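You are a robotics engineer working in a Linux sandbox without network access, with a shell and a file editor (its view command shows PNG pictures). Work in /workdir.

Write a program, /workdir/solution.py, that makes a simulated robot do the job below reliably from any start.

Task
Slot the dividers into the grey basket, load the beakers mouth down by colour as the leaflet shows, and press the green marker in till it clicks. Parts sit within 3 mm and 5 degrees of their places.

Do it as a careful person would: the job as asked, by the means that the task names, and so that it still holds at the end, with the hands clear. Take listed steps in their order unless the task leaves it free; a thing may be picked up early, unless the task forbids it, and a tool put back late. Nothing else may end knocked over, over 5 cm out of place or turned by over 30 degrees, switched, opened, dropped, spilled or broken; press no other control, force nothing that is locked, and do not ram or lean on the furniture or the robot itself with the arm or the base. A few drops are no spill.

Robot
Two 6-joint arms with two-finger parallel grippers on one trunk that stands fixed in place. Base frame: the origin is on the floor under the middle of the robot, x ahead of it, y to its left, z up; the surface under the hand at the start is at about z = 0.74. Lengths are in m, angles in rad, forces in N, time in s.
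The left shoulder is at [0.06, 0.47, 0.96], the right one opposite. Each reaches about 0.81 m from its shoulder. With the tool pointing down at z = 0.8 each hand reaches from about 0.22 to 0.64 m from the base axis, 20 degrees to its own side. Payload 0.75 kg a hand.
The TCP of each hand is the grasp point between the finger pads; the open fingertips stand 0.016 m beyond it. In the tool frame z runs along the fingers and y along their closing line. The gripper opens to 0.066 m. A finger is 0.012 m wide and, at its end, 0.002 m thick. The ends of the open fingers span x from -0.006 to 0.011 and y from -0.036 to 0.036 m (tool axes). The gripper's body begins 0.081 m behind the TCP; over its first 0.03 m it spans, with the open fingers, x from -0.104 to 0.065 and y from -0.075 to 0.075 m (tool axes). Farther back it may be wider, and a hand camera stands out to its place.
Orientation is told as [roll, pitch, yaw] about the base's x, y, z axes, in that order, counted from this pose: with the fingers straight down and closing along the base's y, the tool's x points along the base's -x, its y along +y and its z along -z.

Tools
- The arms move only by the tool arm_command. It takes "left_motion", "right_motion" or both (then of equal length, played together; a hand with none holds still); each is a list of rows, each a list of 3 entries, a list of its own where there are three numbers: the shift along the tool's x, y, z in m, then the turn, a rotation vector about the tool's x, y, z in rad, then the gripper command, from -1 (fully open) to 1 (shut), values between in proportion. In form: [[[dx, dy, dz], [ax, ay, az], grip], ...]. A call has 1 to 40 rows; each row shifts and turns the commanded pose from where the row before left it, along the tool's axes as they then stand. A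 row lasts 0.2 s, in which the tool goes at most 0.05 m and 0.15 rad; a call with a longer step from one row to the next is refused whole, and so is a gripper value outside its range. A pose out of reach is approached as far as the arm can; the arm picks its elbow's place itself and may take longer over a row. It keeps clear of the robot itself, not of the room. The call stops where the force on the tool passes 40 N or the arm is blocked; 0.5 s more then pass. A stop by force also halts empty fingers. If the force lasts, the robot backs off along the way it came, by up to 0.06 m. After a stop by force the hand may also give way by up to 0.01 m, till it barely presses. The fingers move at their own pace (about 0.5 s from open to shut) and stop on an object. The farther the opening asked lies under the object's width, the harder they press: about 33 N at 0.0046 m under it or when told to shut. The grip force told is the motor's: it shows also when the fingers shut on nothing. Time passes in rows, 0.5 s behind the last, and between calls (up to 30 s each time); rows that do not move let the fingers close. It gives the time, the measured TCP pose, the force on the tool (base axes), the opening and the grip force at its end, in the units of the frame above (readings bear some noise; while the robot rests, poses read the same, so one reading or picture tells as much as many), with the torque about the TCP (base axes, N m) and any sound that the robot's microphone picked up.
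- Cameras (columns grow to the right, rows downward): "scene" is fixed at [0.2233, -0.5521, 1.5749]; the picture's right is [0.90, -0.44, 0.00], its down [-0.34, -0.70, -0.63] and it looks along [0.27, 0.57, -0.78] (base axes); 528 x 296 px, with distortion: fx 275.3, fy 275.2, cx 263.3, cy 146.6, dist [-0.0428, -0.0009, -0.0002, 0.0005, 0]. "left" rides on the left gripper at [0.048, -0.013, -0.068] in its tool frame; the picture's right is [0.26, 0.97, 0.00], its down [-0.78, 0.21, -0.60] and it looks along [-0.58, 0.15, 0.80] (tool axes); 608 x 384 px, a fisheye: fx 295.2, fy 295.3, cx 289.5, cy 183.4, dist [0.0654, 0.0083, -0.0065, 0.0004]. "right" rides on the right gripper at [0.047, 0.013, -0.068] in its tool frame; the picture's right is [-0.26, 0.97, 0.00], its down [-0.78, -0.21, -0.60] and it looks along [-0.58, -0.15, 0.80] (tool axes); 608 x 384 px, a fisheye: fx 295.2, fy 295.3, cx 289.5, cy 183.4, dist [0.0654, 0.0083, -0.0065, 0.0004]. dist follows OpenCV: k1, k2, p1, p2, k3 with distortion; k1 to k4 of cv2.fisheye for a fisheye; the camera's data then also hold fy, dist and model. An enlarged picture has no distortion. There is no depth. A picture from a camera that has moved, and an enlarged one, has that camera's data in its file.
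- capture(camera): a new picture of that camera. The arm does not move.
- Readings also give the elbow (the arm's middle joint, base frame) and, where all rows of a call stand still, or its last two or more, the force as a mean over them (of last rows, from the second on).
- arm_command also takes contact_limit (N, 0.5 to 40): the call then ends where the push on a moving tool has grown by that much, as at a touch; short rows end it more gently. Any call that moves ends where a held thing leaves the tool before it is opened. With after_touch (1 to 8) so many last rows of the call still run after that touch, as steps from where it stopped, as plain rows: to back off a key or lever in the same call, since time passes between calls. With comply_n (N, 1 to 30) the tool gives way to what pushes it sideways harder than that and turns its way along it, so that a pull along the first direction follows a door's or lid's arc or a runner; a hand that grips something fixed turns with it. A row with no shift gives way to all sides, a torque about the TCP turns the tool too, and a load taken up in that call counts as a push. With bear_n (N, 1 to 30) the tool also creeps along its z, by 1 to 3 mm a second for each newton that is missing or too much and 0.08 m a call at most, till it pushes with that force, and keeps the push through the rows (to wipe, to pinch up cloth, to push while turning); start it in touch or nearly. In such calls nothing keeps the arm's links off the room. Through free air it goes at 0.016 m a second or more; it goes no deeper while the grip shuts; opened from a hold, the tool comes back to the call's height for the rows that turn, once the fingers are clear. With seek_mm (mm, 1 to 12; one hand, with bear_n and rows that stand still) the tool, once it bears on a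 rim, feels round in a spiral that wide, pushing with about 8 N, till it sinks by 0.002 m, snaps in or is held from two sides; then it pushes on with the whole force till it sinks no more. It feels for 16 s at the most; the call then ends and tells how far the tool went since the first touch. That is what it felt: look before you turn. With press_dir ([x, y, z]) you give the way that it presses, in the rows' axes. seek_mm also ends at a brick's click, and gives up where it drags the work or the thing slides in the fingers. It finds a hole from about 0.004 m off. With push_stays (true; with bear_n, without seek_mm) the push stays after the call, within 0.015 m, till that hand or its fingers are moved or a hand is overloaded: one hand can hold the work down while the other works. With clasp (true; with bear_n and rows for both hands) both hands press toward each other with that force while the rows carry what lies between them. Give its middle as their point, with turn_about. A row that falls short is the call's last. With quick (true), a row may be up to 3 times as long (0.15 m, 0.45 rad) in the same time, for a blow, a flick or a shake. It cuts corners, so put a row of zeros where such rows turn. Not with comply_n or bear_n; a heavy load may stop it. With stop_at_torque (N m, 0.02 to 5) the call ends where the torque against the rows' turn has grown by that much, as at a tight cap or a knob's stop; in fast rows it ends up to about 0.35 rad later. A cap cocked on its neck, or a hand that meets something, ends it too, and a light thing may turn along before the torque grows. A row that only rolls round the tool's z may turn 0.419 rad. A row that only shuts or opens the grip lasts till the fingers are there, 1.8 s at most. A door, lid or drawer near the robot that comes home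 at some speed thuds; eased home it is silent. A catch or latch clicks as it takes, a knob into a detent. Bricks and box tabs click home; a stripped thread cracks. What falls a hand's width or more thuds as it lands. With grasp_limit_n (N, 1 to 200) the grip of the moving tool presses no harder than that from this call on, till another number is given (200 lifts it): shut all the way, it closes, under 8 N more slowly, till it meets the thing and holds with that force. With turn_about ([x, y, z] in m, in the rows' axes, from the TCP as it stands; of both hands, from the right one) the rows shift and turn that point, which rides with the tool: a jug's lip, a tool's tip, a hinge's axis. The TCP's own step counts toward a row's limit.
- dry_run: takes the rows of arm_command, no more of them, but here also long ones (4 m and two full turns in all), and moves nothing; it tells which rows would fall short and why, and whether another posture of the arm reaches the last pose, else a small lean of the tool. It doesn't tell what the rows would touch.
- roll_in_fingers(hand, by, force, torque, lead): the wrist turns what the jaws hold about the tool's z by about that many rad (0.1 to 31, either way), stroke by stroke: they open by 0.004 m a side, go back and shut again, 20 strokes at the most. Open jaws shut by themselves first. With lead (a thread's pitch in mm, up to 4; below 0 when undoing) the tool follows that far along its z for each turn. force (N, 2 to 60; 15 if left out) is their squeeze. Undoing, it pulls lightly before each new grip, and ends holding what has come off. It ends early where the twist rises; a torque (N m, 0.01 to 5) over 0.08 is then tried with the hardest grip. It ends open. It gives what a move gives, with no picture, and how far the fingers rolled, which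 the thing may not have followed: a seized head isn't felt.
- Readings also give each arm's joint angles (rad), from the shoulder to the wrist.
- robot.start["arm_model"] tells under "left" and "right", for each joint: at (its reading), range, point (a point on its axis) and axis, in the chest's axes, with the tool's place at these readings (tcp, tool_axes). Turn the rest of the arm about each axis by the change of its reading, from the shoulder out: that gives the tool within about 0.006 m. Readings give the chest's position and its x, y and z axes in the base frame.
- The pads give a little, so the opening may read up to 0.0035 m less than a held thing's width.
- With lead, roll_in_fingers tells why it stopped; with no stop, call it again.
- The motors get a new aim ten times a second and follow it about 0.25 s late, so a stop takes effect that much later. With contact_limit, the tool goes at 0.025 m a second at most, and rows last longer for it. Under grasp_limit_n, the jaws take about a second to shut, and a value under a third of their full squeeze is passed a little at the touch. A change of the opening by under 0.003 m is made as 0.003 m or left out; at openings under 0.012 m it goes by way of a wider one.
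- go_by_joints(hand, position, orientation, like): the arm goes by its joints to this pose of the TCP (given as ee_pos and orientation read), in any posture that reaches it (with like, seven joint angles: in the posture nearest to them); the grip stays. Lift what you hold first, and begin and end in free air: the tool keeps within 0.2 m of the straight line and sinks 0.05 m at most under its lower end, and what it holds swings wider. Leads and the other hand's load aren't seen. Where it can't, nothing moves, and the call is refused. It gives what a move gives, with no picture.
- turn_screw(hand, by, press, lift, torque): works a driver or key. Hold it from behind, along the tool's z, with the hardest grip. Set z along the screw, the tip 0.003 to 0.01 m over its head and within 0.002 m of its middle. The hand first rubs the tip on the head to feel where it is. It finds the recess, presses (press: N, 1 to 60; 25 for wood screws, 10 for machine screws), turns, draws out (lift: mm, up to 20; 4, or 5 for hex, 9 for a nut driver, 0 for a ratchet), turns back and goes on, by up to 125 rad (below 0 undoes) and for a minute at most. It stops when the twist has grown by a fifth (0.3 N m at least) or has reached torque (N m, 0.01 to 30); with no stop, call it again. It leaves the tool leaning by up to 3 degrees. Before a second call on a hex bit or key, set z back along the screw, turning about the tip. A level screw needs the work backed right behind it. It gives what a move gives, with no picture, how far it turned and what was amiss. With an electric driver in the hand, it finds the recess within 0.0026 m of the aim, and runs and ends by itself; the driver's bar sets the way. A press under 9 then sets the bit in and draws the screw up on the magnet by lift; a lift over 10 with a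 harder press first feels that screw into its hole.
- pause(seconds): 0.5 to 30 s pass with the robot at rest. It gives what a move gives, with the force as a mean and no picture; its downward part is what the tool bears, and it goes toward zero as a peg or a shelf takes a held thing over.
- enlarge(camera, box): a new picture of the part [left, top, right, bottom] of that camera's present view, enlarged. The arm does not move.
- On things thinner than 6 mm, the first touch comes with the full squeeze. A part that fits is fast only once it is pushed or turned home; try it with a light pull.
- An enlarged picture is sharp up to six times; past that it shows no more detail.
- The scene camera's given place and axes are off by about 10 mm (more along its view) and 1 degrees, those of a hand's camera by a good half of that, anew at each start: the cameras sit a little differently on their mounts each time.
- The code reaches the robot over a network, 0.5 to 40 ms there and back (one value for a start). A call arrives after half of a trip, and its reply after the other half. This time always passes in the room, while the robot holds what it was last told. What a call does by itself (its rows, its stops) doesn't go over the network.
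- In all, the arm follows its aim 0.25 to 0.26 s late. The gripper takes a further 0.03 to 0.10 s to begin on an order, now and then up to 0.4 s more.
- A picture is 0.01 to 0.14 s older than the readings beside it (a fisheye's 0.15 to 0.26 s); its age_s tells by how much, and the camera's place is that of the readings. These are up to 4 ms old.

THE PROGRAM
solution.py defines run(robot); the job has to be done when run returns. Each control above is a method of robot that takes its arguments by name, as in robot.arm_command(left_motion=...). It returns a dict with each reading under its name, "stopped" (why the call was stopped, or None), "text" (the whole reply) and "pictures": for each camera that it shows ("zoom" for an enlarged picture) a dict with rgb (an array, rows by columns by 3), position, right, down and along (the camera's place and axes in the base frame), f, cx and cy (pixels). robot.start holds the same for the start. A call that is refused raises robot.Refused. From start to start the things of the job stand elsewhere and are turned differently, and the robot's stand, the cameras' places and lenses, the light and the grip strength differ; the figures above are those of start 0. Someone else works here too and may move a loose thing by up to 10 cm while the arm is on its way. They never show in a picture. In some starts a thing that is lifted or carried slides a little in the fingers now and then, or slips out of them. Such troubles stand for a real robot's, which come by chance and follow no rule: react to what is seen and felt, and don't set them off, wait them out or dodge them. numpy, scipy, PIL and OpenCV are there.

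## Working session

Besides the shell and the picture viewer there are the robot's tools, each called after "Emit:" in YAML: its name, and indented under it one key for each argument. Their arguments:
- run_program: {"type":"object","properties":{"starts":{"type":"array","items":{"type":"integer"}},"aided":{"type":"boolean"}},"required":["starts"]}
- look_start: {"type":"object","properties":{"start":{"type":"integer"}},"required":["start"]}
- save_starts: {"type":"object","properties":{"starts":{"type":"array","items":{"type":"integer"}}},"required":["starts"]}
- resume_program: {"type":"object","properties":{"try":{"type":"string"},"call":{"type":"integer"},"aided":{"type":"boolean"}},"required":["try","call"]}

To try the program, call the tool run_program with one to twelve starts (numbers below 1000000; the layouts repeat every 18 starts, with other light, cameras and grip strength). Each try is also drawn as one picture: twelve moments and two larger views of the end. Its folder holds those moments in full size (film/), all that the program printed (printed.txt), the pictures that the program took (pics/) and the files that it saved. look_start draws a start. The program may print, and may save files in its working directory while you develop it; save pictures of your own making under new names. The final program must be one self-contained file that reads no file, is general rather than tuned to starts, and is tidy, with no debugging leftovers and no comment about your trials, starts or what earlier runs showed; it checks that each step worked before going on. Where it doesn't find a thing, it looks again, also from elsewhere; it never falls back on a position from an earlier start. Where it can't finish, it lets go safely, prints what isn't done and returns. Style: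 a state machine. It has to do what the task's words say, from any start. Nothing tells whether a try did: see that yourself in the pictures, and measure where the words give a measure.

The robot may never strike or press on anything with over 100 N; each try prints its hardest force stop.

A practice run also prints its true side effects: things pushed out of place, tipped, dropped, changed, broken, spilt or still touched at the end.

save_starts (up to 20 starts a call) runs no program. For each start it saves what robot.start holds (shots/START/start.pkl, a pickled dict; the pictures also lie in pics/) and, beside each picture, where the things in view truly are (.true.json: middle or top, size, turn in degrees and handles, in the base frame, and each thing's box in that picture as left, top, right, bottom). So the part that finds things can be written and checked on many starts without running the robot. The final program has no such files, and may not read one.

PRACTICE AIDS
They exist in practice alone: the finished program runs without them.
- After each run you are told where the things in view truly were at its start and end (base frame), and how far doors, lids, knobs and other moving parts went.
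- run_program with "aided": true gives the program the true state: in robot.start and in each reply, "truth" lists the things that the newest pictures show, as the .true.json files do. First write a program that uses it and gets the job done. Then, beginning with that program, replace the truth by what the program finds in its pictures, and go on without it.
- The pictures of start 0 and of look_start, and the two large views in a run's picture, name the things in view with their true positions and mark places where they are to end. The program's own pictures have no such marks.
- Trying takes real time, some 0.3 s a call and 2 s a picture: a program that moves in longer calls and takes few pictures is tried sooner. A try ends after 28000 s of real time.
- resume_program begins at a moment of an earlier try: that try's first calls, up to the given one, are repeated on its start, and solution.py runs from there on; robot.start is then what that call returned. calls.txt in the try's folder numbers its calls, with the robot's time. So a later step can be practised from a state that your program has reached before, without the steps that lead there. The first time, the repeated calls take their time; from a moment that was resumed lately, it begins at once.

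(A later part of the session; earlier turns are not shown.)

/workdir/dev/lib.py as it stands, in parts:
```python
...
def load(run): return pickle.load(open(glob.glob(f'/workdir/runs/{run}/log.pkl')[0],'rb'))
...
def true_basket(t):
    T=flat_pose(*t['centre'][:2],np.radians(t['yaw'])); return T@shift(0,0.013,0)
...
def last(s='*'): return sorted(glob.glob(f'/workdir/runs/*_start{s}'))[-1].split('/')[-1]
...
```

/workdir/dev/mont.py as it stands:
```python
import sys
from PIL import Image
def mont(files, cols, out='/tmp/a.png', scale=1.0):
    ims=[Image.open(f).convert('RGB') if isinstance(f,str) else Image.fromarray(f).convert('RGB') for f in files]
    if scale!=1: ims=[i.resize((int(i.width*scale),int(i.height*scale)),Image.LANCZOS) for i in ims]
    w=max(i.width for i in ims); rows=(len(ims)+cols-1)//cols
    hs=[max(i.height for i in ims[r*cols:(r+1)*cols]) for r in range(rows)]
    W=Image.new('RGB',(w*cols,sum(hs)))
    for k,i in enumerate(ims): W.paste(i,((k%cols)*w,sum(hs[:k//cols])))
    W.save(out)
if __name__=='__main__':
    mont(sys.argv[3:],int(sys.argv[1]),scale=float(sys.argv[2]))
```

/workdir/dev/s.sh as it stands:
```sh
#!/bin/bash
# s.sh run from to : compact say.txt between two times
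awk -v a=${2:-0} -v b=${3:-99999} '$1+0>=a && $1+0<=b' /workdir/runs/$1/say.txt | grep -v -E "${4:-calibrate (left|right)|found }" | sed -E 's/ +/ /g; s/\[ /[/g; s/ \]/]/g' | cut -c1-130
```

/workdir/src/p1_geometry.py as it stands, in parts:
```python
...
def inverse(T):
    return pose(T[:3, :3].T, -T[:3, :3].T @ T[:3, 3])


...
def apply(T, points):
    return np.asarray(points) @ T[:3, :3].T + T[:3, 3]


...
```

View /tmp/a.png

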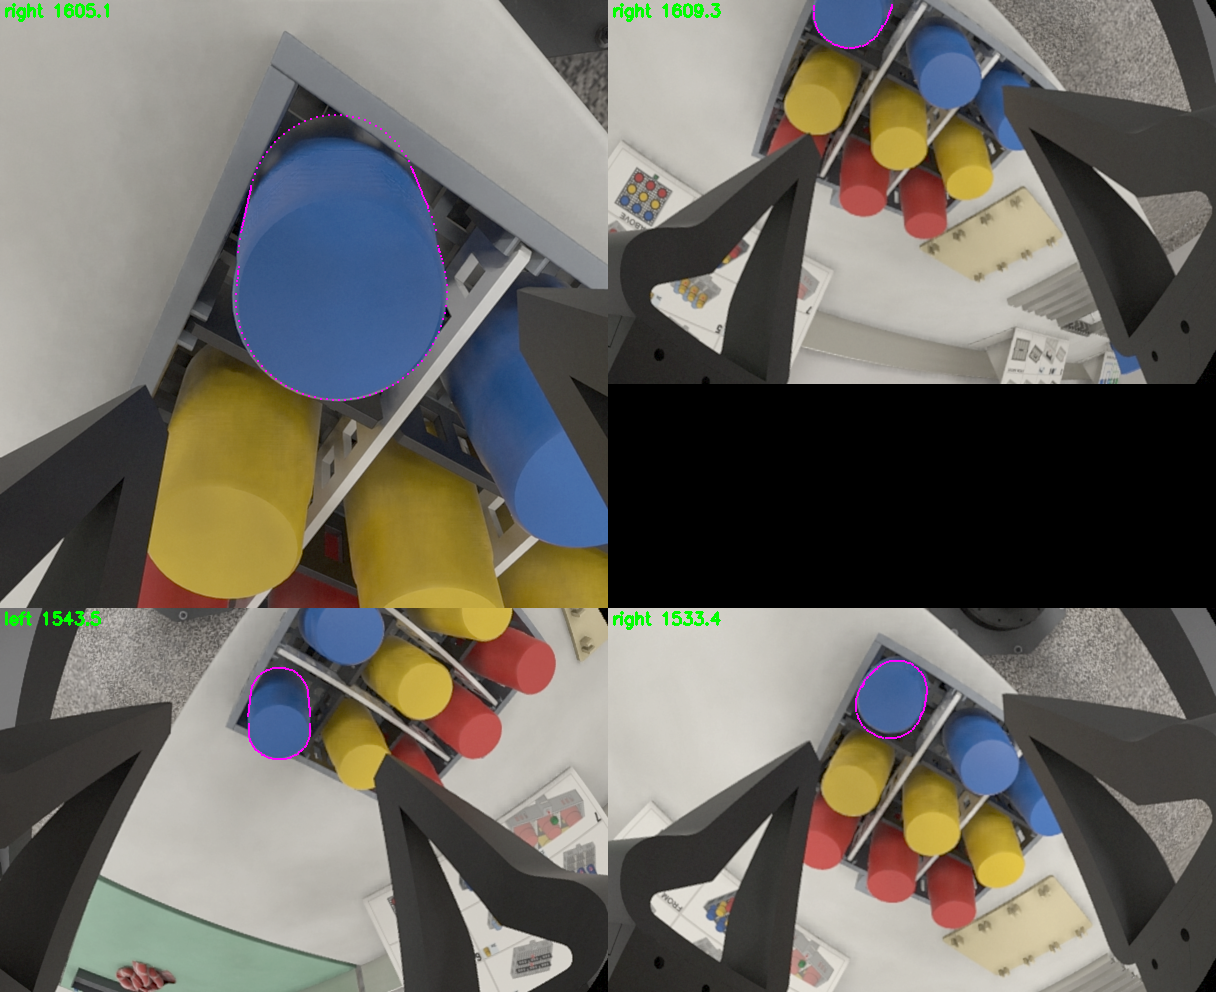

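```bash
cd /workdir; grep -n -E "move |placed|TROUBLE|DROP|drop" runs/023_start55/say.txt | sed -n 1,60p | cut -c1-150; cat dev/t_tr.py; cat dev/x6.py
```

```text
54: 168.1 move right basket from [461.05  15.61 740.  ] to [445.5   31.17 740.  ]  tilt 0.00
63: 196.9 move left black divider from [554.8  331.37 746.  ] to [485.21  16.69 746.  ] final tilt 0.30
91: 272.0 placed black divider [0. 0.] True
93: 272.0 move left black divider from [451.49 343.3  746.  ] to [415.83  28.07 746.  ] final tilt 0.00
121: 345.0 placed black divider [0. 0.] True
123: 345.0 move left white divider from [606.46 325.4  746.  ] to [444.53 -14.67 746.  ] final tilt 0.25
151: 418.6 placed white divider [0. 0.] True
153: 418.6 move left white divider from [503.15 337.33 746.  ] to [457.65  56.49 746.  ] final tilt 0.00
181: 496.4 placed white divider [0. 0.] True
183: 496.4 move left basket from [452.67  19.36 740.  ] to [431.35  45.31 740.  ]  tilt 0.00
192: 533.9 move right blue beaker from [ 536.64 -299.27  740.  ] to [363.39  31.63 746.  ] final tilt 0.10
200: 559.9 TROUBLE test drop
207: 573.8 move left basket from [432.35  41.17 740.  ] to [431.35  45.31 740.  ]  tilt 0.00
216: 594.8 move right blue beaker from [ 543.34 -302.97  740.  ] to [362.02  32.57 746.  ] final tilt 0.10
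240: 653.3 placed blue beaker [1.14 0.  ] True
242: 653.3 move right blue beaker from [ 384.31 -200.31  740.  ] to [373.18 -41.28 746.  ] final tilt 0.00
267: 699.5 placed blue beaker [1.61 0.  ] True
269: 699.5 move right blue beaker from [ 721.83 -351.07  740.  ] to [351.23 107.15 746.  ] final tilt 0.45
290: 757.6 placed blue beaker [1.48 0.  ] True
292: 757.6 move right yellow beaker from [ 565.84 -396.33  740.  ] to [432.19  43.57 746.  ] cell tilt 0.30
299: 784.0 TROUBLE test drop
311: 825.1 move right yellow beaker from [464.18 -21.01 778.82] to [ 360.   -196.33  740.  ]  tilt -0.70
330: 868.5 placed yellow beaker None False
332: 868.5 move right yellow beaker from [ 360.65 -198.21  740.  ] to [431.37  42.16 746.  ] cell tilt 0.30
353: 919.4 placed yellow beaker [0.7 0. ] False
355: 919.4 move left yellow beaker from [431.64  43.01 746.  ] to [420.61 116.53 746.  ] final tilt 0.00
380: 981.3 placed yellow beaker [0.49 0.  ] True
382: 981.3 move right yellow beaker from [ 416.82 -286.59  740.  ] to [442.44 -31.83 746.  ] final tilt 0.10
405:1038.8 placed yellow beaker [1.03 0.  ] True
407:1038.8 move right yellow beaker from [ 628.84 -212.35  740.  ] to [431.37  42.26 746.  ] final tilt 0.30
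426:1092.4 placed yellow beaker [0.49 0.  ] True
428:1092.4 move right red beaker from [ 385.45 -384.91  740.  ] to [ 360.   -156.33  740.  ]  tilt 0.00
435:1108.5 TROUBLE the red beaker has left the right hand
448:1142.4 move right red beaker from [ 382.92 -376.42  740.  ] to [ 360.   -156.33  740.  ]  tilt 0.00
455:1168.0 TROUBLE test drop
468:1205.8 move right red beaker from [ 364.19 -353.82  740.  ] to [ 360.   -156.33  740.  ]  tilt 0.00
487:1254.4 placed red beaker None False
489:1254.4 move left red beaker from [ 360.8  -157.77  740.  ] to [489.99 126.89 746.  ] final tilt 0.55
511:1315.2 placed red beaker [1.31 0.  ] True
513:1315.2 move right red beaker from [ 530.43 -177.79  740.  ] to [511.76 -21.71 746.  ] final tilt 0.30
533:1375.8 placed red beaker [2.61 0.  ] False
535:1375.8 move left red beaker from [513.99 -21.39 746.  ] to [500.69  52.1  746.  ] final tilt 0.45
554:1447.3 placed red beaker [1.27 0.  ] True
556:1447.3 move right red beaker from [ 623.99 -296.96  740.  ] to [511.41 -21.87 746.  ] final tilt 0.30
575:1506.2 placed red beaker [1.45 0.  ] True
596:1543.5 move left blue beaker from [360.2   34.22 746.  ] to [361.94  31.98 746.  ] final tilt 0.00
614:1591.2 placed blue beaker [0.34 0.  ] True
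616:1591.2 move right blue beaker from [369.01 -50.92 746.  ] to [372.99 -42.16 746.  ] final tilt 0.00
624:1609.3 move right blue beaker from [369.11 -50.77 746.  ] to [373.15 -42.21 746.  ] final tilt 0.00
633:1621.9 move right blue beaker from [368.8  -50.06 746.  ] to [372.84 -41.51 746.  ] final tilt 0.00
641:1633.8 move right blue beaker from [369.   -50.39 746.  ] to [373.05 -41.87 746.  ] final tilt 0.00
649:1645.8 move right blue beaker from [369.08 -50.35 746.  ] to [373.26 -41.66 746.  ] final tilt 0.00
657:1657.8 move right blue beaker from [368.89 -50.44 746.  ] to [372.98 -41.77 746.  ] final tilt 0.00
666:1671.3 move right blue beaker from [369.08 -50.16 746.  ] to [373.16 -41.56 746.  ] final tilt 0.00
674:1683.8 move right blue beaker from [369.1 -50.2 746. ] to [373.39 -41.72 746.  ] final tilt 0.00
682:1695.3 move right blue beaker from [369.08 -50.35 746.  ] to [373.37 -41.83 746.  ] final tilt 0.00
690:1706.3 move right blue beaker from [368.92 -50.47 746.  ] to [373.16 -41.87 746.  ] final tilt 0.00
698:1717.9 move right blue beaker from [369.25 -50.66 746.  ] to [373.45 -42.11 746.  ] final tilt 0.00
706:1728.9 move right blue beaker from [368.61 -50.45 746.  ] to [372.88 -41.67 746.  ] final tilt 0.00
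714:1740.5 move right blue beaker from [369.04 -50.46 746.  ] to [372.62 -41.87 746.  ] final tilt 0.00
# t_tr.py run t... : true poses in the basket's frame
from lib import *
log=load(sys.argv[1]); ts=[float(a) for a in sys.argv[2:]]; known={}
for e in log:
    if e[0]!='view' or not e[5]: continue
    for t in e[5]: known[t['name']]=t
    if ts and e[4]['clock']>=ts[0]-0.05:
        ts.pop(0); b=[t for t in known.values() if 'basket' in t['name']][0]; B=true_basket(b); print('t',e[4]['clock'],b['centre'],b['yaw'])
        for t in known.values():
            p=apply(inverse(B),t['centre'])*1e3
            if abs(p[0])<130 and abs(p[1])<150 and t is not b: print('   ',t['name'],np.round(p,1),'yaw',round(t['yaw']-b['yaw'],1),'tilt',t['tilt'],'' if any(t is u for u in e[5]) else '(old)')


# test harness: lets the first beaker of each colour fall, to practise standing it up again
_set_down = Job.set_down
_dropped = set()
def _dropping_set_down(self):
    scene, arm, part = self.scene, self.move.arm, self.move.part
    if part.colour in _dropped or (part.place[0] < 0.38 and not (part.colour != 'blue' and self.move.seat)) or abs(self.move.grasp[0, 2]) > 0.6:
        return _set_down(self)
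    _dropped.add(part.colour)
    rng = np.random.default_rng(int(abs(part.place[0]) * 1e5))
    if part.colour != 'blue' and self.move.seat:
        scene.travel(arm, self.move.end @ self.move.grasp, 0.11)
        arm.line(shift(0.022 * heading(np.array(rng.uniform(0, 6.3)))) @ arm.tool)
    else:
        arm.hoist(arm.tool, 0.025)
        for _ in range(50):
            goal = about(apply(arm.tool, PINCH), pose(rot(0.62 * heading(np.array(rng.uniform(0, 6.3)))))) @ arm.tool
            if arm.chain.slack(goal) > 0 and hand_room(goal[None], 0.06, [p for p in scene.parts if p is not part])[0] > 0.005:
                arm.line(goal); break
    say('TROUBLE', 'test drop')
    arm.grip = -1.0
    try:
        arm._send(arm._rows(np.eye(4)) * 3)
    except Slipped:
        pass
    arm.wait(1.0); arm.load = None
    self.last_seen = part.place; scene.things.remove(part)
    return State.RECOVER
Job.set_down = _dropping_set_down
```

```bash
cd /workdir/dev; python3 t_tr.py 023_start55 699 784 800 868 919 981 1038 1092 1506 1543 1605 | grep -E "^t|blue"; cd ..; dev/s.sh 023_start55 780 870 "settle"
```

```text
t 699.5 [0.448, 0.048, 0.766] 98.0
t 799.4 [0.448, 0.048, 0.766] 98.0
    blue beaker [75.3 70.3 50. ] yaw 74.0 tilt 180 
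t 804.1 [0.448, 0.048, 0.766] 98.0
    blue beaker [75.3 70.3 50. ] yaw 74.0 tilt 180 
t 896.5 [0.448, 0.048, 0.766] 98.0
    blue beaker [75.3 70.3 50. ] yaw 74.0 tilt 180 
t 919.4 [0.448, 0.048, 0.766] 98.0
    blue beaker [75.3 70.3 50. ] yaw 74.0 tilt 180 
t 981.3 [0.448, 0.048, 0.766] 98.0
    blue beaker [75.3 70.3 50. ] yaw 74.0 tilt 180 
t 1038.8 [0.448, 0.048, 0.766] 98.0
    blue beaker [75.3 70.3 50. ] yaw 74.0 tilt 180 
t 1092.4 [0.448, 0.048, 0.766] 98.0
    blue beaker [75.3 70.3 50. ] yaw 74.0 tilt 180 
t 1506.2 [0.448, 0.048, 0.766] 98.0
    blue beaker [75.3 70.3 50. ] yaw 74.0 tilt 180 
t 1543.5 [0.448, 0.048, 0.766] 98.0
    blue beaker [75.3 70.3 50. ] yaw 74.0 tilt 180 
t 1605.1 [0.448, 0.048, 0.766] 98.0
    blue beaker [75.3 70.3 50. ] yaw 74.0 tilt 180 
 784.0 TROUBLE test drop
 786.8 RECOVER
 799.4 basket left 0.80 445 [-1.27 1.02 -0.16 0.74 1.8 -1.88]
 799.4 sight red beaker 0.00 0 [1. 1.] [0. -0. 0. 0. 0. 0.] False
 799.4 CHOOSE
 799.4 SCAN
 825.1 misfit [np.float64(0.0), np.float64(0.0), np.float64(0.020833333333333332)]
 825.1 fallen [(np.float64(0.99), np.float64(0.94)), (np.float64(0.17), np.float64(2.23))]
 825.1 stray yellow 0.99 lean 0.94 [428.64 -23.5 804.64]
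 825.1 found yellow beaker [464.18 -21.01 778.82]
 825.1 CHOOSE
 825.1 righting 3.4 direct 3.4
 825.1 move right yellow beaker from [464.18 -21.01 778.82] to [360. -196.33 740.] tilt -0.70
 825.1 PICK
 833.6 sight yellow beaker 0.95 112 [1. 1.] [-0.4 0.3 -0.02 -1.6 -6.07 0.] True
 837.8 gap 49.099999999999994 [0.52 2.1 4.25 4.42 -3.92 5.54]
 839.5 SET
 848.0 held right 0.85 81 [-0.22 0.42 0.74 -1.05 -17.01 0.]
 848.0 sight yellow beaker 0.00 0 [0.08 0.] [-0. -0. 0. 0. 0. 0.] False
 848.0 sight yellow beaker 0.00 0 [0. 0.] [-0. -0. 0. 0. 0. 0.] False
 848.0 sight yellow beaker 0.00 0 [0. 0.] [-0. -0. 0. 0. 0. 0.] False
 848.0 sight red beaker 0.00 0 [1. 1.] [-0. 0. 0. 0. 0. 0.] False
 853.3 held right 0.85 88 [0.02 0. 0.03 -1.16 -1.49 -0.]
 860.4 down [-0. 0.08 -0.14 0.66 -0.16 4.55]
 861.1 CHECK
 868.5 sight yellow beaker 1.00 168 [1. 1.] [-0.87 -1.78 0. 0. 0. 0.] True
 868.5 placed yellow beaker None False
 868.5 CHOOSE
 868.5 move right yellow beaker from [360.65 -198.21 740.] to [431.37 42.16 746.] cell tilt 0.30
 868.5 PICK
```

```bash
cd /workdir/dev; cat > t_h.py <<'E'
# t_h.py run name : history of true poses (basket frame) of things of a name within the basket
from lib import *
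log=load(sys.argv[1]); name=sys.argv[2]; last={}; B=None
for e in log:
    if e[0]!='view' or not e[5]: continue
    for t in e[5]:
        if 'basket' in t['name']: B=true_basket(t); bb=(tuple(t['centre']),t['yaw'])
    if B is None: continue
    if last.get('b')!=bb: print('%.1f basket'%e[4]['clock'],bb); last['b']=bb
    for t in e[5]:
        if name in t['name']:
            p=apply(inverse(B),t['centre'])*1e3
            if abs(p[0])<130 and abs(p[1])<150 and p[2]<60:
                k=(t['name'],round(p[0]/75),round(p[1]/70))
                if k not in last or np.abs(last[k]-p).max()>0.9:
                    print('%.1f'%e[4]['clock'],t['name'],np.round(p,1),t['tilt']); last[k]=p
E
python3 t_h.py 023_start55 beaker
```

```text
9.3 basket ((0.478, 0.018, 0.766), 82.0)
9.3 grey beaker basket [  0. -13.  26.] 0
196.9 basket ((0.467, 0.024, 0.766), 81.0)
338.8 basket ((0.469, 0.021, 0.766), 81.0)
490.3 basket ((0.47, 0.02, 0.766), 81.0)
533.9 basket ((0.449, 0.047, 0.766), 98.0)
594.8 basket ((0.448, 0.048, 0.766), 98.0)
653.3 blue beaker [-0.6 68.9 50. ] 180
699.5 blue beaker [-75.4  68.3  50. ] 180
757.6 blue beaker [75.3 70.3 50. ] 180
799.4 blue beaker [-85.2  77.7  52. ] 175
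799.4 blue beaker [ 2.8 71.4 50. ] 180
848.0 blue beaker [-83.6  74.5  50. ] 180
919.4 yellow beaker [-0.2  0.2 50. ] 180
981.3 yellow beaker [75.6  0.6 50. ] 180
1038.8 yellow beaker [-75.   -0.4  50. ] 180
1315.2 red beaker [ 75.8 -70.1  50. ] 180
1375.8 red beaker [-74.  -72.3  50. ] 180
1447.3 red beaker [  1.  -70.7  50. ] 180
1506.2 red beaker [-73.7 -70.3  50. ] 180
1591.2 blue beaker [-0.5 69.9 50. ] 180
```

```bash
cd /workdir; cat src/p5*.py; grep -h -E "sight (blue|red|yellow) beaker 0\.(4|5|6)" runs/02[0-3]*/say.txt | awk '$7=="[1." || $7 ~ /\[0\.[6-9]/' | cut -c1-110 | awk '{k=$5; n[substr(k,1,3)" "$NF]++} END{for(k in n) print k,n[k]}' | sort
```

```text
# ----------------------------------------------------------------------------------------------
# Planning
# ----------------------------------------------------------------------------------------------

# A finger's cross-sections in the tool's frame: z, its span along x and how far it stands out from the pad.
FINGER_SECTIONS = ((0.016, -0.004, 0.008, 0.0025), (0.002, -0.007, 0.011, 0.008), (-0.012, -0.011, 0.015, 0.014),
                   (-0.025, -0.016, 0.023, 0.019), (-0.037, -0.020, 0.027, 0.024), (-0.06, -0.026, 0.022, 0.03))
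HAND_BODY = np.array([(x, y, z) for x, z in ((0.055, -0.063), (0.065, -0.077)) for y in np.linspace(-0.04, 0.04, 5)]
                     + [(x, y, -0.081) for x in (-0.033, 0, 0.033) for y in np.linspace(-0.075, 0.075, 7)]
                     + [(x, y, -0.097) for x in (-0.104, -0.07) for y in (-0.028, 0, 0.028)])
WRIST = np.vstack([0.048 * heading(np.arange(8) * np.pi / 4) + z * UP for z in (-0.125, -0.16, -0.195)])
TALLEST = TABLE + FLOOR + BEAKER_PROFILE[-1][1]
RELAY_COST = 3.0
SLANT_GRASPS = ((0.072, np.arange(20) * 0.1), (0.05, np.arange(7, 22) * 0.1), (0.03, np.arange(12, 32, 2) * 0.1))
BASKET_LEEWAY = (0.042, 0.42)


class Seat:
    """The place of one part, in the basket's frame."""

    def __init__(self, name, T):
        self.name, self.T = name, T

    def error(self, part, basket):
        """How far the part's middle is from its place here, and by what angle it is turned from that."""
        T = inverse(basket.T @ self.T) @ part.T
        spin = 0 if isinstance(part, Round) else wrap(yaw_of(T), np.pi)
        return np.linalg.norm(apply(T, part.middle) - part.middle), np.hypot(lean_of(T), spin)

    def holds(self, part, basket):
        """Whether a part sits here; the margin kept for errors of measuring shrinks each time that it is set anew."""
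        tolerance = min(0.0019 + 0.0002 * part.settings, 0.0029), 0.06
        return part.name == self.name and not part.unfinished and all(np.less(self.error(part, basket), tolerance))


SEATS = ([Seat('black divider', flat_pose(0, k * CELL_PITCH[1], 0, FLOOR)) for k in (0.5, -0.5)]
         + [Seat('white divider', flat_pose(k * CELL_PITCH[0], 0, np.pi / 2, FLOOR)) for k in (0.5, -0.5)]
         + [Seat(colour + ' beaker', flat_pose(*(CELL_PITCH * [column, row]), 0, FLOOR))
            for colour, row in (('blue', 1), ('yellow', 0), ('red', -1)) for column in (-1, 0, 1)]
         + [Seat('green marker', shift(SOCKET))])


class Move:
    """One carry: the tool's pose in the part's frame, and the part's poses where it is taken and where it goes.

    It ends in a seat or on the table, and is final if the part is to stay there.
    """

    def __init__(self, arm, part, grasp, start, end, seat=None, final=False):
        self.arm, self.part, self.grasp, self.start, self.end = arm, part, grasp, start, end
        self.seat, self.final, self.opening, self.width = seat, final, part.opening, part.width
        if isinstance(part, Round):
            self.width = 2 * part.radius(apply(grasp, PINCH)[2])


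def hand_points(gap):
    fingers = [(x, side * (gap / 2 + y), z) for z, back, front, thick in FINGER_SECTIONS
               for x in np.linspace(back, front, 3) for y in (thick / 6, thick / 2, thick) for side in (-1, 1)]
    return np.vstack([fingers, HAND_BODY, WRIST])


def hand_room(poses, gap, obstacles):
    """How far the hand stays from the table and the obstacles at each of some poses."""
    points = apply_each(poses, hand_points(gap))
    room = points[..., 2] - TABLE
    for part in obstacles:
        corners = part.corners(0.025)
        near = np.all((points > corners.min(0)) & (points < corners.max(0)), -1)
        room[near] = np.minimum(room[near], part.clearance(points[near]))
    return room.min(1)


def shortfall(value, wanted):
    return np.maximum(1 - value / wanted, 0) ** 2


def stance_costs(arm, poses, gap, obstacles, spare=0.0):
    """How awkward it is to work at each of an array of tool poses: more so after mishaps there, infinitely if impossible."""
    slack = np.minimum(arm.chain.slack(poses) - spare, arm.chain.slack(shift(0, 0, 0.055) @ poses))
    roll, bend, spin = arm.chain.posture(poses)
    tilt = np.arccos(np.clip(-poses[..., 2, 2], -1, 1))
    possible, room = (slack >= 0) & (tilt < 1.02), np.zeros(slack.shape)
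    room[possible] = hand_room(poses[possible], gap, obstacles)
    cost = ((tilt / 0.5) ** 2 + 0.1 * spin ** 2 + 0.5 * roll ** 2 + shortfall(bend, 0.8)
            + 0.8 * shortfall(slack, 0.025) + 1.5 * shortfall(slack, 0.008) + 3 * shortfall(room, 0.012))
    for mishap in arm.mishaps:
        cost += np.linalg.norm((poses - mishap) / [1, 1, 1, 0.1], axis=(-2, -1)) < 0.3
    return np.where(room > 0.0025, cost, np.inf)


class Stances:
    """The best way for an arm to hold a part at a pose, for each of some grasps."""

    def __init__(self, arm, part, T, obstacles, grasps=None, spare=0.0):
        self.arm, self.part = arm, part
        self.grasps = np.array([tool_pose(part.pinch, 0, tilt) for tilt in part.tilts] if grasps is None else grasps)
        turned = np.array([T @ turn(angle) for angle in part.turns])
        costs = stance_costs(arm, turned @ self.grasps[:, None], part.opening, [p for p in obstacles if p is not part], spare)
        self.cost, self.poses = costs.min(1), turned[costs.argmin(1)]

    def cost_to(self, end):
        return np.min(self.cost + end.cost)

    def move_to(self, end, seat, final):
        k = np.argmin(self.cost + end.cost)
        return Move(self.arm, self.part, self.grasps[k], self.poses[k], end.poses[k], seat, final)


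def needed_tilt(arm, points):
    """About how far the hand must be tilted to reach some points."""
    distance = np.linalg.norm((points - arm.chain.shoulder)[..., :2], axis=-1)
    return np.arcsin(np.clip((distance - 0.582) / WRIST_TO_TCP, 0, 1))


@functools.cache
def seat_grasps(seat):
    """Tool poses in the basket's frame that hold a divider in its seat, or the marker beside the loaded beakers."""
    kind = Divider if 'divider' in seat.name else Marker
    poses = np.array([seat.T @ turn(angle) @ tool_pose(kind.pinch, 0, tilt) for tilt in kind.tilts for angle in kind.turns])
    basket = shift(TABLE * UP)
    load = [Beaker('red', basket @ other.T) for other in SEATS if 'beaker' in other.name and kind is Marker]
    return poses[hand_room(basket @ poses, kind.opening, load + [Basket(basket)]) > 0.003]


def wall_grasps():
    """Tool poses in the basket's frame, and openings, that pinch the top of a wall or the boss."""
    x, y = BASKET_HALF - WALL / 2
    spots = ([(side * x, along, np.pi / 2, 0.024) for side in (-1, 1) for along in (-0.07, 0, 0.07)]
             + [(along, side * y, 0, 0.024) for side in (-1, 1) for along in (-0.075, 0.075)]
             + [(0, y, 0, 0.024), (0, SOCKET[1] - 0.002, np.pi / 2, 0.048)])
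    return [(np.array([tool_pose(np.array([x, y, RIM - 0.008]), yaw + back, tilt)
                       for back in (0, np.pi) for tilt in np.arange(-2, 7) * 0.1]), gap) for x, y, yaw, gap in spots]


class Planner:
    """Chooses which hand takes which part where, and where the basket should stand for that."""

    def __init__(self, scene):
        self.scene = scene

    def stances(self, arm, part, T, grasps=None):
        spare = 0.006 if isinstance(part, Marker) else 0.0
        return Stances(arm, part, T, self.scene.parts, grasps, spare)

    def takes(self, arm, part):
        """Ways to take a part where it is; a divider just out of reach is taken with a slight lean."""
        T = part.T
        stances = self.stances(arm, part, T)
        if isinstance(part, Divider) and stances.cost.min() > 3:
            side = np.sign(apply(inverse(T), arm.chain.shoulder)[1])
            for lean in np.arange(1, 10) * 0.03:
                leant = self.stances(arm, part, T @ about(part.pinch, pose(rot([-side * lean, 0, 0]))))
                better = leant.cost + 20 * lean < stances.cost
                stances.cost[better], stances.poses[better] = leant.cost[better] + 20 * lean, leant.poses[better]
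        return stances

    def stops(self, beaker, count):
        """Places to stand a beaker for a while: empty cells and spots on the bare table. Pairs of pose and seat."""
        scene = self.scene
        cells = [(scene.basket.T @ seat.T, seat) for seat in SEATS if 'beaker' in seat.name]
        trodden = np.array(scene.trodden)[:, 1]
        grid = np.array([(x, y, TABLE + 0.01) for x in np.arange(0.24, 0.5, 0.02)
                         for y in np.arange(trodden.min(), trodden.max() + 0.01, 0.02)])
        room = np.min([other.clearance(grid) for other in scene.parts if other is not beaker], 0)
        score = np.linalg.norm(grid[:, :2] - [0.33, 0], axis=1) + 0.3 * shortfall(room, 0.09)
        score[(room < 0.055) | (scene.inset(grid) < 0.05)] = np.inf
        spots = best_apart(np.array([flat_pose(x, y, 0) for x, y, _ in grid]), -score, count, 0.035)
        return [cell for cell in cells if not scene.occupant(cell[0], beaker)] + [(T, None) for T in spots]

    def next_move(self, parts, seats):
        """The first carry of the easiest way to bring parts to seats, with a stop on the way if need be."""
        scene, sample = self.scene, parts[0]
        takes = {(arm, part): self.takes(arm, part) for arm in scene.arms for part in parts}
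        puts = {(arm, part, seat): self.stances(arm, part, scene.basket.T @ seat.T)
                for arm in scene.arms for part in parts for seat in seats}
        stops = [({arm: Stances(arm, sample, T, scene.parts) for arm in scene.arms}, cell)
                 for T, cell in (self.stops(None, 6) if isinstance(sample, Beaker) else [])]

        def best_way(part, seat):
            ways = [(takes[arm, part].cost_to(puts[arm, part, seat]), takes[arm, part], puts[arm, part, seat], seat, True)
                    for arm in scene.arms]
            ways += [(RELAY_COST + takes[first, part].cost_to(stop[first]) + stop[second].cost_to(puts[second, part, seat]),
                      takes[first, part], stop[first], cell, False)
                     for stop, cell in stops for first, second in itertools.product(scene.arms, repeat=2) if cell is not seat]
            cost, take, *rest = min(ways, key=lambda way: way[0])
            return cost, take.move_to(*rest)

        def urgency(pair):
            part, seat = pair
            return part.settings > 0 and ways[pair][1].final, not ways[pair][1].final, self.depth(seat)

        ways = {(part, seat): best_way(part, seat) for part in parts for seat in seats}
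        count = min(len(parts), len(seats))
        pairings = [list(zip(some, chosen)) for some in itertools.permutations(parts, count)
                    for chosen in itertools.combinations(seats, count)]
        pairs = min(pairings, key=lambda pairs: sum(min(ways[pair][0], 100) for pair in pairs))
        possible = [pair for pair in pairs if np.isfinite(ways[pair][0])
                    and not (isinstance(sample, Beaker) and scene.occupant(ways[pair][1].end, pair[0]))]
        return ways[max(possible, key=urgency)][1] if possible else None

    def slant_stances(self, arm, beaker, T):
        """Ways to hold a beaker at a pose, at any angle to its axis, from which the open hand can rise past it."""
        grasps = [tool_pose(height * UP, 0, tilt) @ shift(0.004 * UP)
                  for height, tilts in SLANT_GRASPS for tilt in np.r_[tilts, -tilts]]
        passed = [Beaker(beaker.colour, shift(-depth * UP) @ T) for depth in (0, 0.015, 0.03, 0.045)]
        return Stances(arm, beaker, T, self.scene.parts + passed, grasps)

    def righting_move(self, beaker):
        """The first carry of the easiest way to stand a fallen beaker up; it may have to be laid another way round first."""
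        arms, spots = self.scene.arms, [T for T, cell in self.stops(beaker, 6) if not cell]
        stands = [self.slant_stances(arm, beaker, T) for arm in arms for T in spots]

        def cheapest(takes, puts):
            ways = [(take.cost_to(put), take, put) for take in takes for put in puts if take.arm is put.arm]
            return min(ways, key=lambda way: way[0], default=(np.inf, None, None))

        takes = [self.slant_stances(arm, beaker, beaker.T) for arm in arms]
        ways = [cheapest(takes, stands)]
        for spot, angle in itertools.product(spots[:3], np.arange(12) * np.pi / 6) if ways[0][0] > 12 else ():
            laid = [self.slant_stances(arm, beaker, spot @ turn(angle) @ beaker.on_its_side) for arm in arms]
            cost, take, put = cheapest(takes, laid)
            ways.append((cost + RELAY_COST + cheapest(laid, stands)[0], take, put))
        cost, take, put = min(ways, key=lambda way: way[0])
        say('righting %.1f direct %.1f' % (cost, ways[0][0]))
        return take.move_to(put, None, False) if np.isfinite(cost) else None

    def press_move(self, marker):
        """The easiest stance over the marker in its socket, by preference one that lets the camera see the cap's side."""
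        ways = [self.stances(arm, marker, self.scene.basket.T @ SEATS[-1].T) for arm in self.scene.arms]
        for way in ways:
            way.cost += marker.tilts < -0.01
        best = min(ways, key=lambda way: way.cost.min())
        return best.move_to(best, SEATS[-1], True) if np.isfinite(best.cost.min()) else None

    def berth(self, arm, T, liked):
        """The pose T for the part in a hand, turned the way that suits the hand, or None if no way will do."""
        part, grasp = arm.load, inverse(arm.hold)
        obstacles = [other for other in self.scene.parts if other is not part]
        nearest = max((T @ turn(angle) for angle in part.turns), key=lambda turned: turned[:3, 0] @ liked[:3, 0])
        tool = nearest @ grasp
        if arm.chain.slack(tool) > -part.overreach and hand_room(tool[None], part.opening, obstacles)[0] > -0.002:
            return nearest
        stances = Stances(arm, part, T, obstacles, [grasp])
        return stances.poses[0] if np.isfinite(stances.cost[0]) else None

    def move_on(self, arm, seats):
        """Where the part that a hand holds can go: to one of the seats, or else to a stop. A divider may be tipped for it."""
        scene, part = self.scene, arm.load
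        tips = np.arange(-8, 9) * 0.06 if isinstance(part, Divider) else np.zeros(1)
        grasps = [inverse(arm.hold) @ about(PINCH, pose(rot([0, tip, 0]))) for tip in tips]
        places = [(scene.basket.T @ seat.T, seat, True) for seat in sorted(seats, key=self.depth, reverse=True)
                  if seat.name == part.name]
        if isinstance(part, Beaker):
            places = [place for place in places if not scene.occupant(place[0], part)]
            places += [(T, cell, False) for T, cell in self.stops(part, 25)]
        for T, *rest in places:
            stances = Stances(arm, part, T, scene.parts, grasps)
            k = np.argmin(stances.cost + 0.5 * (tips != 0) + np.abs(tips))
            if np.isfinite(stances.cost[k]):
                return Move(arm, part, stances.grasps[k], part.T, stances.poses[k], *rest)
        return None

    def depth(self, seat):
        """How far a seat lies from the nearer shoulder; the far ones are filled first."""
        return min(np.linalg.norm(apply(self.scene.basket.T, seat.T[:3, 3]) - arm.chain.shoulder) for arm in self.scene.arms)

    def strains(self, baskets, seats):
        """How hard the seats are to reach with the basket at each of some poses; above 1 it is better moved."""
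        left, worst = self.scene.left.chain, np.zeros(len(baskets))
        for seat in seats:
            if 'beaker' in seat.name:
                strain = np.min([needed_tilt(arm, (baskets @ seat.T)[:, :3, 3]) for arm in self.scene.arms], 0) / 0.55
            else:
                poses = baskets[:, None] @ seat_grasps(seat)
                slack = np.minimum(left.slack(poses) - 0.008, left.slack(shift(0, 0, 0.055) @ poses) - 0.002)
                tilt = np.arccos(np.clip(-poses[..., 2, 2], -1, 1))
                strain = np.where(slack > 0, tilt / 0.5 + 0.5 * shortfall(slack, 0.015), 3 - 5 * np.maximum(slack, -0.2)).min(1)
            worst = np.maximum(worst, strain)
        return worst

    def basket_move(self, seats, least):
        """A drag that brings the seats into easier reach, if their strain is above least and there is one."""
        start, home = self.scene.basket.T, self.scene.basket_home
        now = self.strains(start[None], seats)[0]
        if now <= least:
            return None
        shifts = [(0, 0)] + list(itertools.product((0.022, BASKET_LEEWAY[0], 0.07, 0.1, 0.14), np.arange(16) * np.pi / 8))
        ways = np.array([(*way, angle) for way in shifts for angle in np.arange(-6, 7) * BASKET_LEEWAY[1] / 4])
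        goals = np.array([shift(length * heading(way)) @ home @ turn(angle) for length, way, angle in ways])
        beyond = np.maximum(ways[:, 0] / BASKET_LEEWAY[0], np.abs(ways[:, 2]) / BASKET_LEEWAY[1])
        moves = inverse(start) @ goals
        costs = (np.maximum(self.strains(goals, seats), 0.6) + 2 * np.linalg.norm(moves[:, :2, 3], axis=1)
                 + 0.3 * np.abs(moves[:, 1, 0]) + (beyond > 1.01) * (0.8 + 0.2 * beyond))
        costs[np.linalg.norm(moves[:, :2, 3], axis=1) + 0.12 * np.abs(moves[:, 1, 0]) < 0.008] = np.inf
        for k in np.argsort(costs)[:np.sum(costs < now - 0.1)]:
            move = self.clear_way(goals[k]) and self.drag_to(goals[k])
            if move:
                return move
        return None

    def clear_way(self, goal):
        """Whether the basket can slide to a pose without meeting anything, going farther back or overhanging."""
        scene, start = self.scene, self.scene.basket.T
        outline = Edges()
        outline.rectangle([0, 0, 0.01], [BASKET_HALF[0], 0, 0], [0, BASKET_HALF[1], 0], 0.02, UP)
        outline = np.vstack([outline.point, box_corners([[*-BASKET_HALF, 0.01], [*BASKET_HALF, 0.01]]), box_corners(BOSS)])
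        points = np.array([apply(between(start, goal, share), outline) for share in np.linspace(0, 1, 5)])
        inset = scene.inset(points).min(1)
        if points[..., 0].max() > points[0, :, 0].max() + 0.002 or inset.min() < min(0, inset[0] - 0.001):
            return False
        for part in scene.parts:
            if part is not scene.basket and not scene.in_basket(part):
                room = part.clearance(points).min(1) - (0.022 if isinstance(part, Marker) else 0)
                if room.min() < min(0.012, room[0] - 0.001):
                    return False
        return True

    def drag_to(self, goal):
        scene, best, lowest = self.scene, None, np.inf
        outside = [part for part in scene.parts if part is not scene.basket and not scene.in_basket(part)]
        inside = [part for part in scene.parts if scene.in_basket(part)]
        for arm, (grasps, gap) in itertools.product([arm for arm in scene.arms if not arm.holds], wall_grasps()):
            costs = (stance_costs(arm, scene.basket.T @ grasps, gap, outside + inside, 0.005)
                     + stance_costs(arm, goal @ grasps, gap, outside, 0.005))
            spins = [arm.chain.posture(T @ grasps)[2] for T in (scene.basket.T, goal)]
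            costs[np.abs(spins[0] - spins[1]) > 2] = np.inf
            if costs.min() < lowest:
                best, lowest = Move(arm, scene.basket, grasps[costs.argmin()], scene.basket.T, goal), costs.min()
                best.opening, best.width = gap, gap - 0.0175
        return best
0.4 False 27
0.5 False 20
0.6 False 25
0.6 True 16
```

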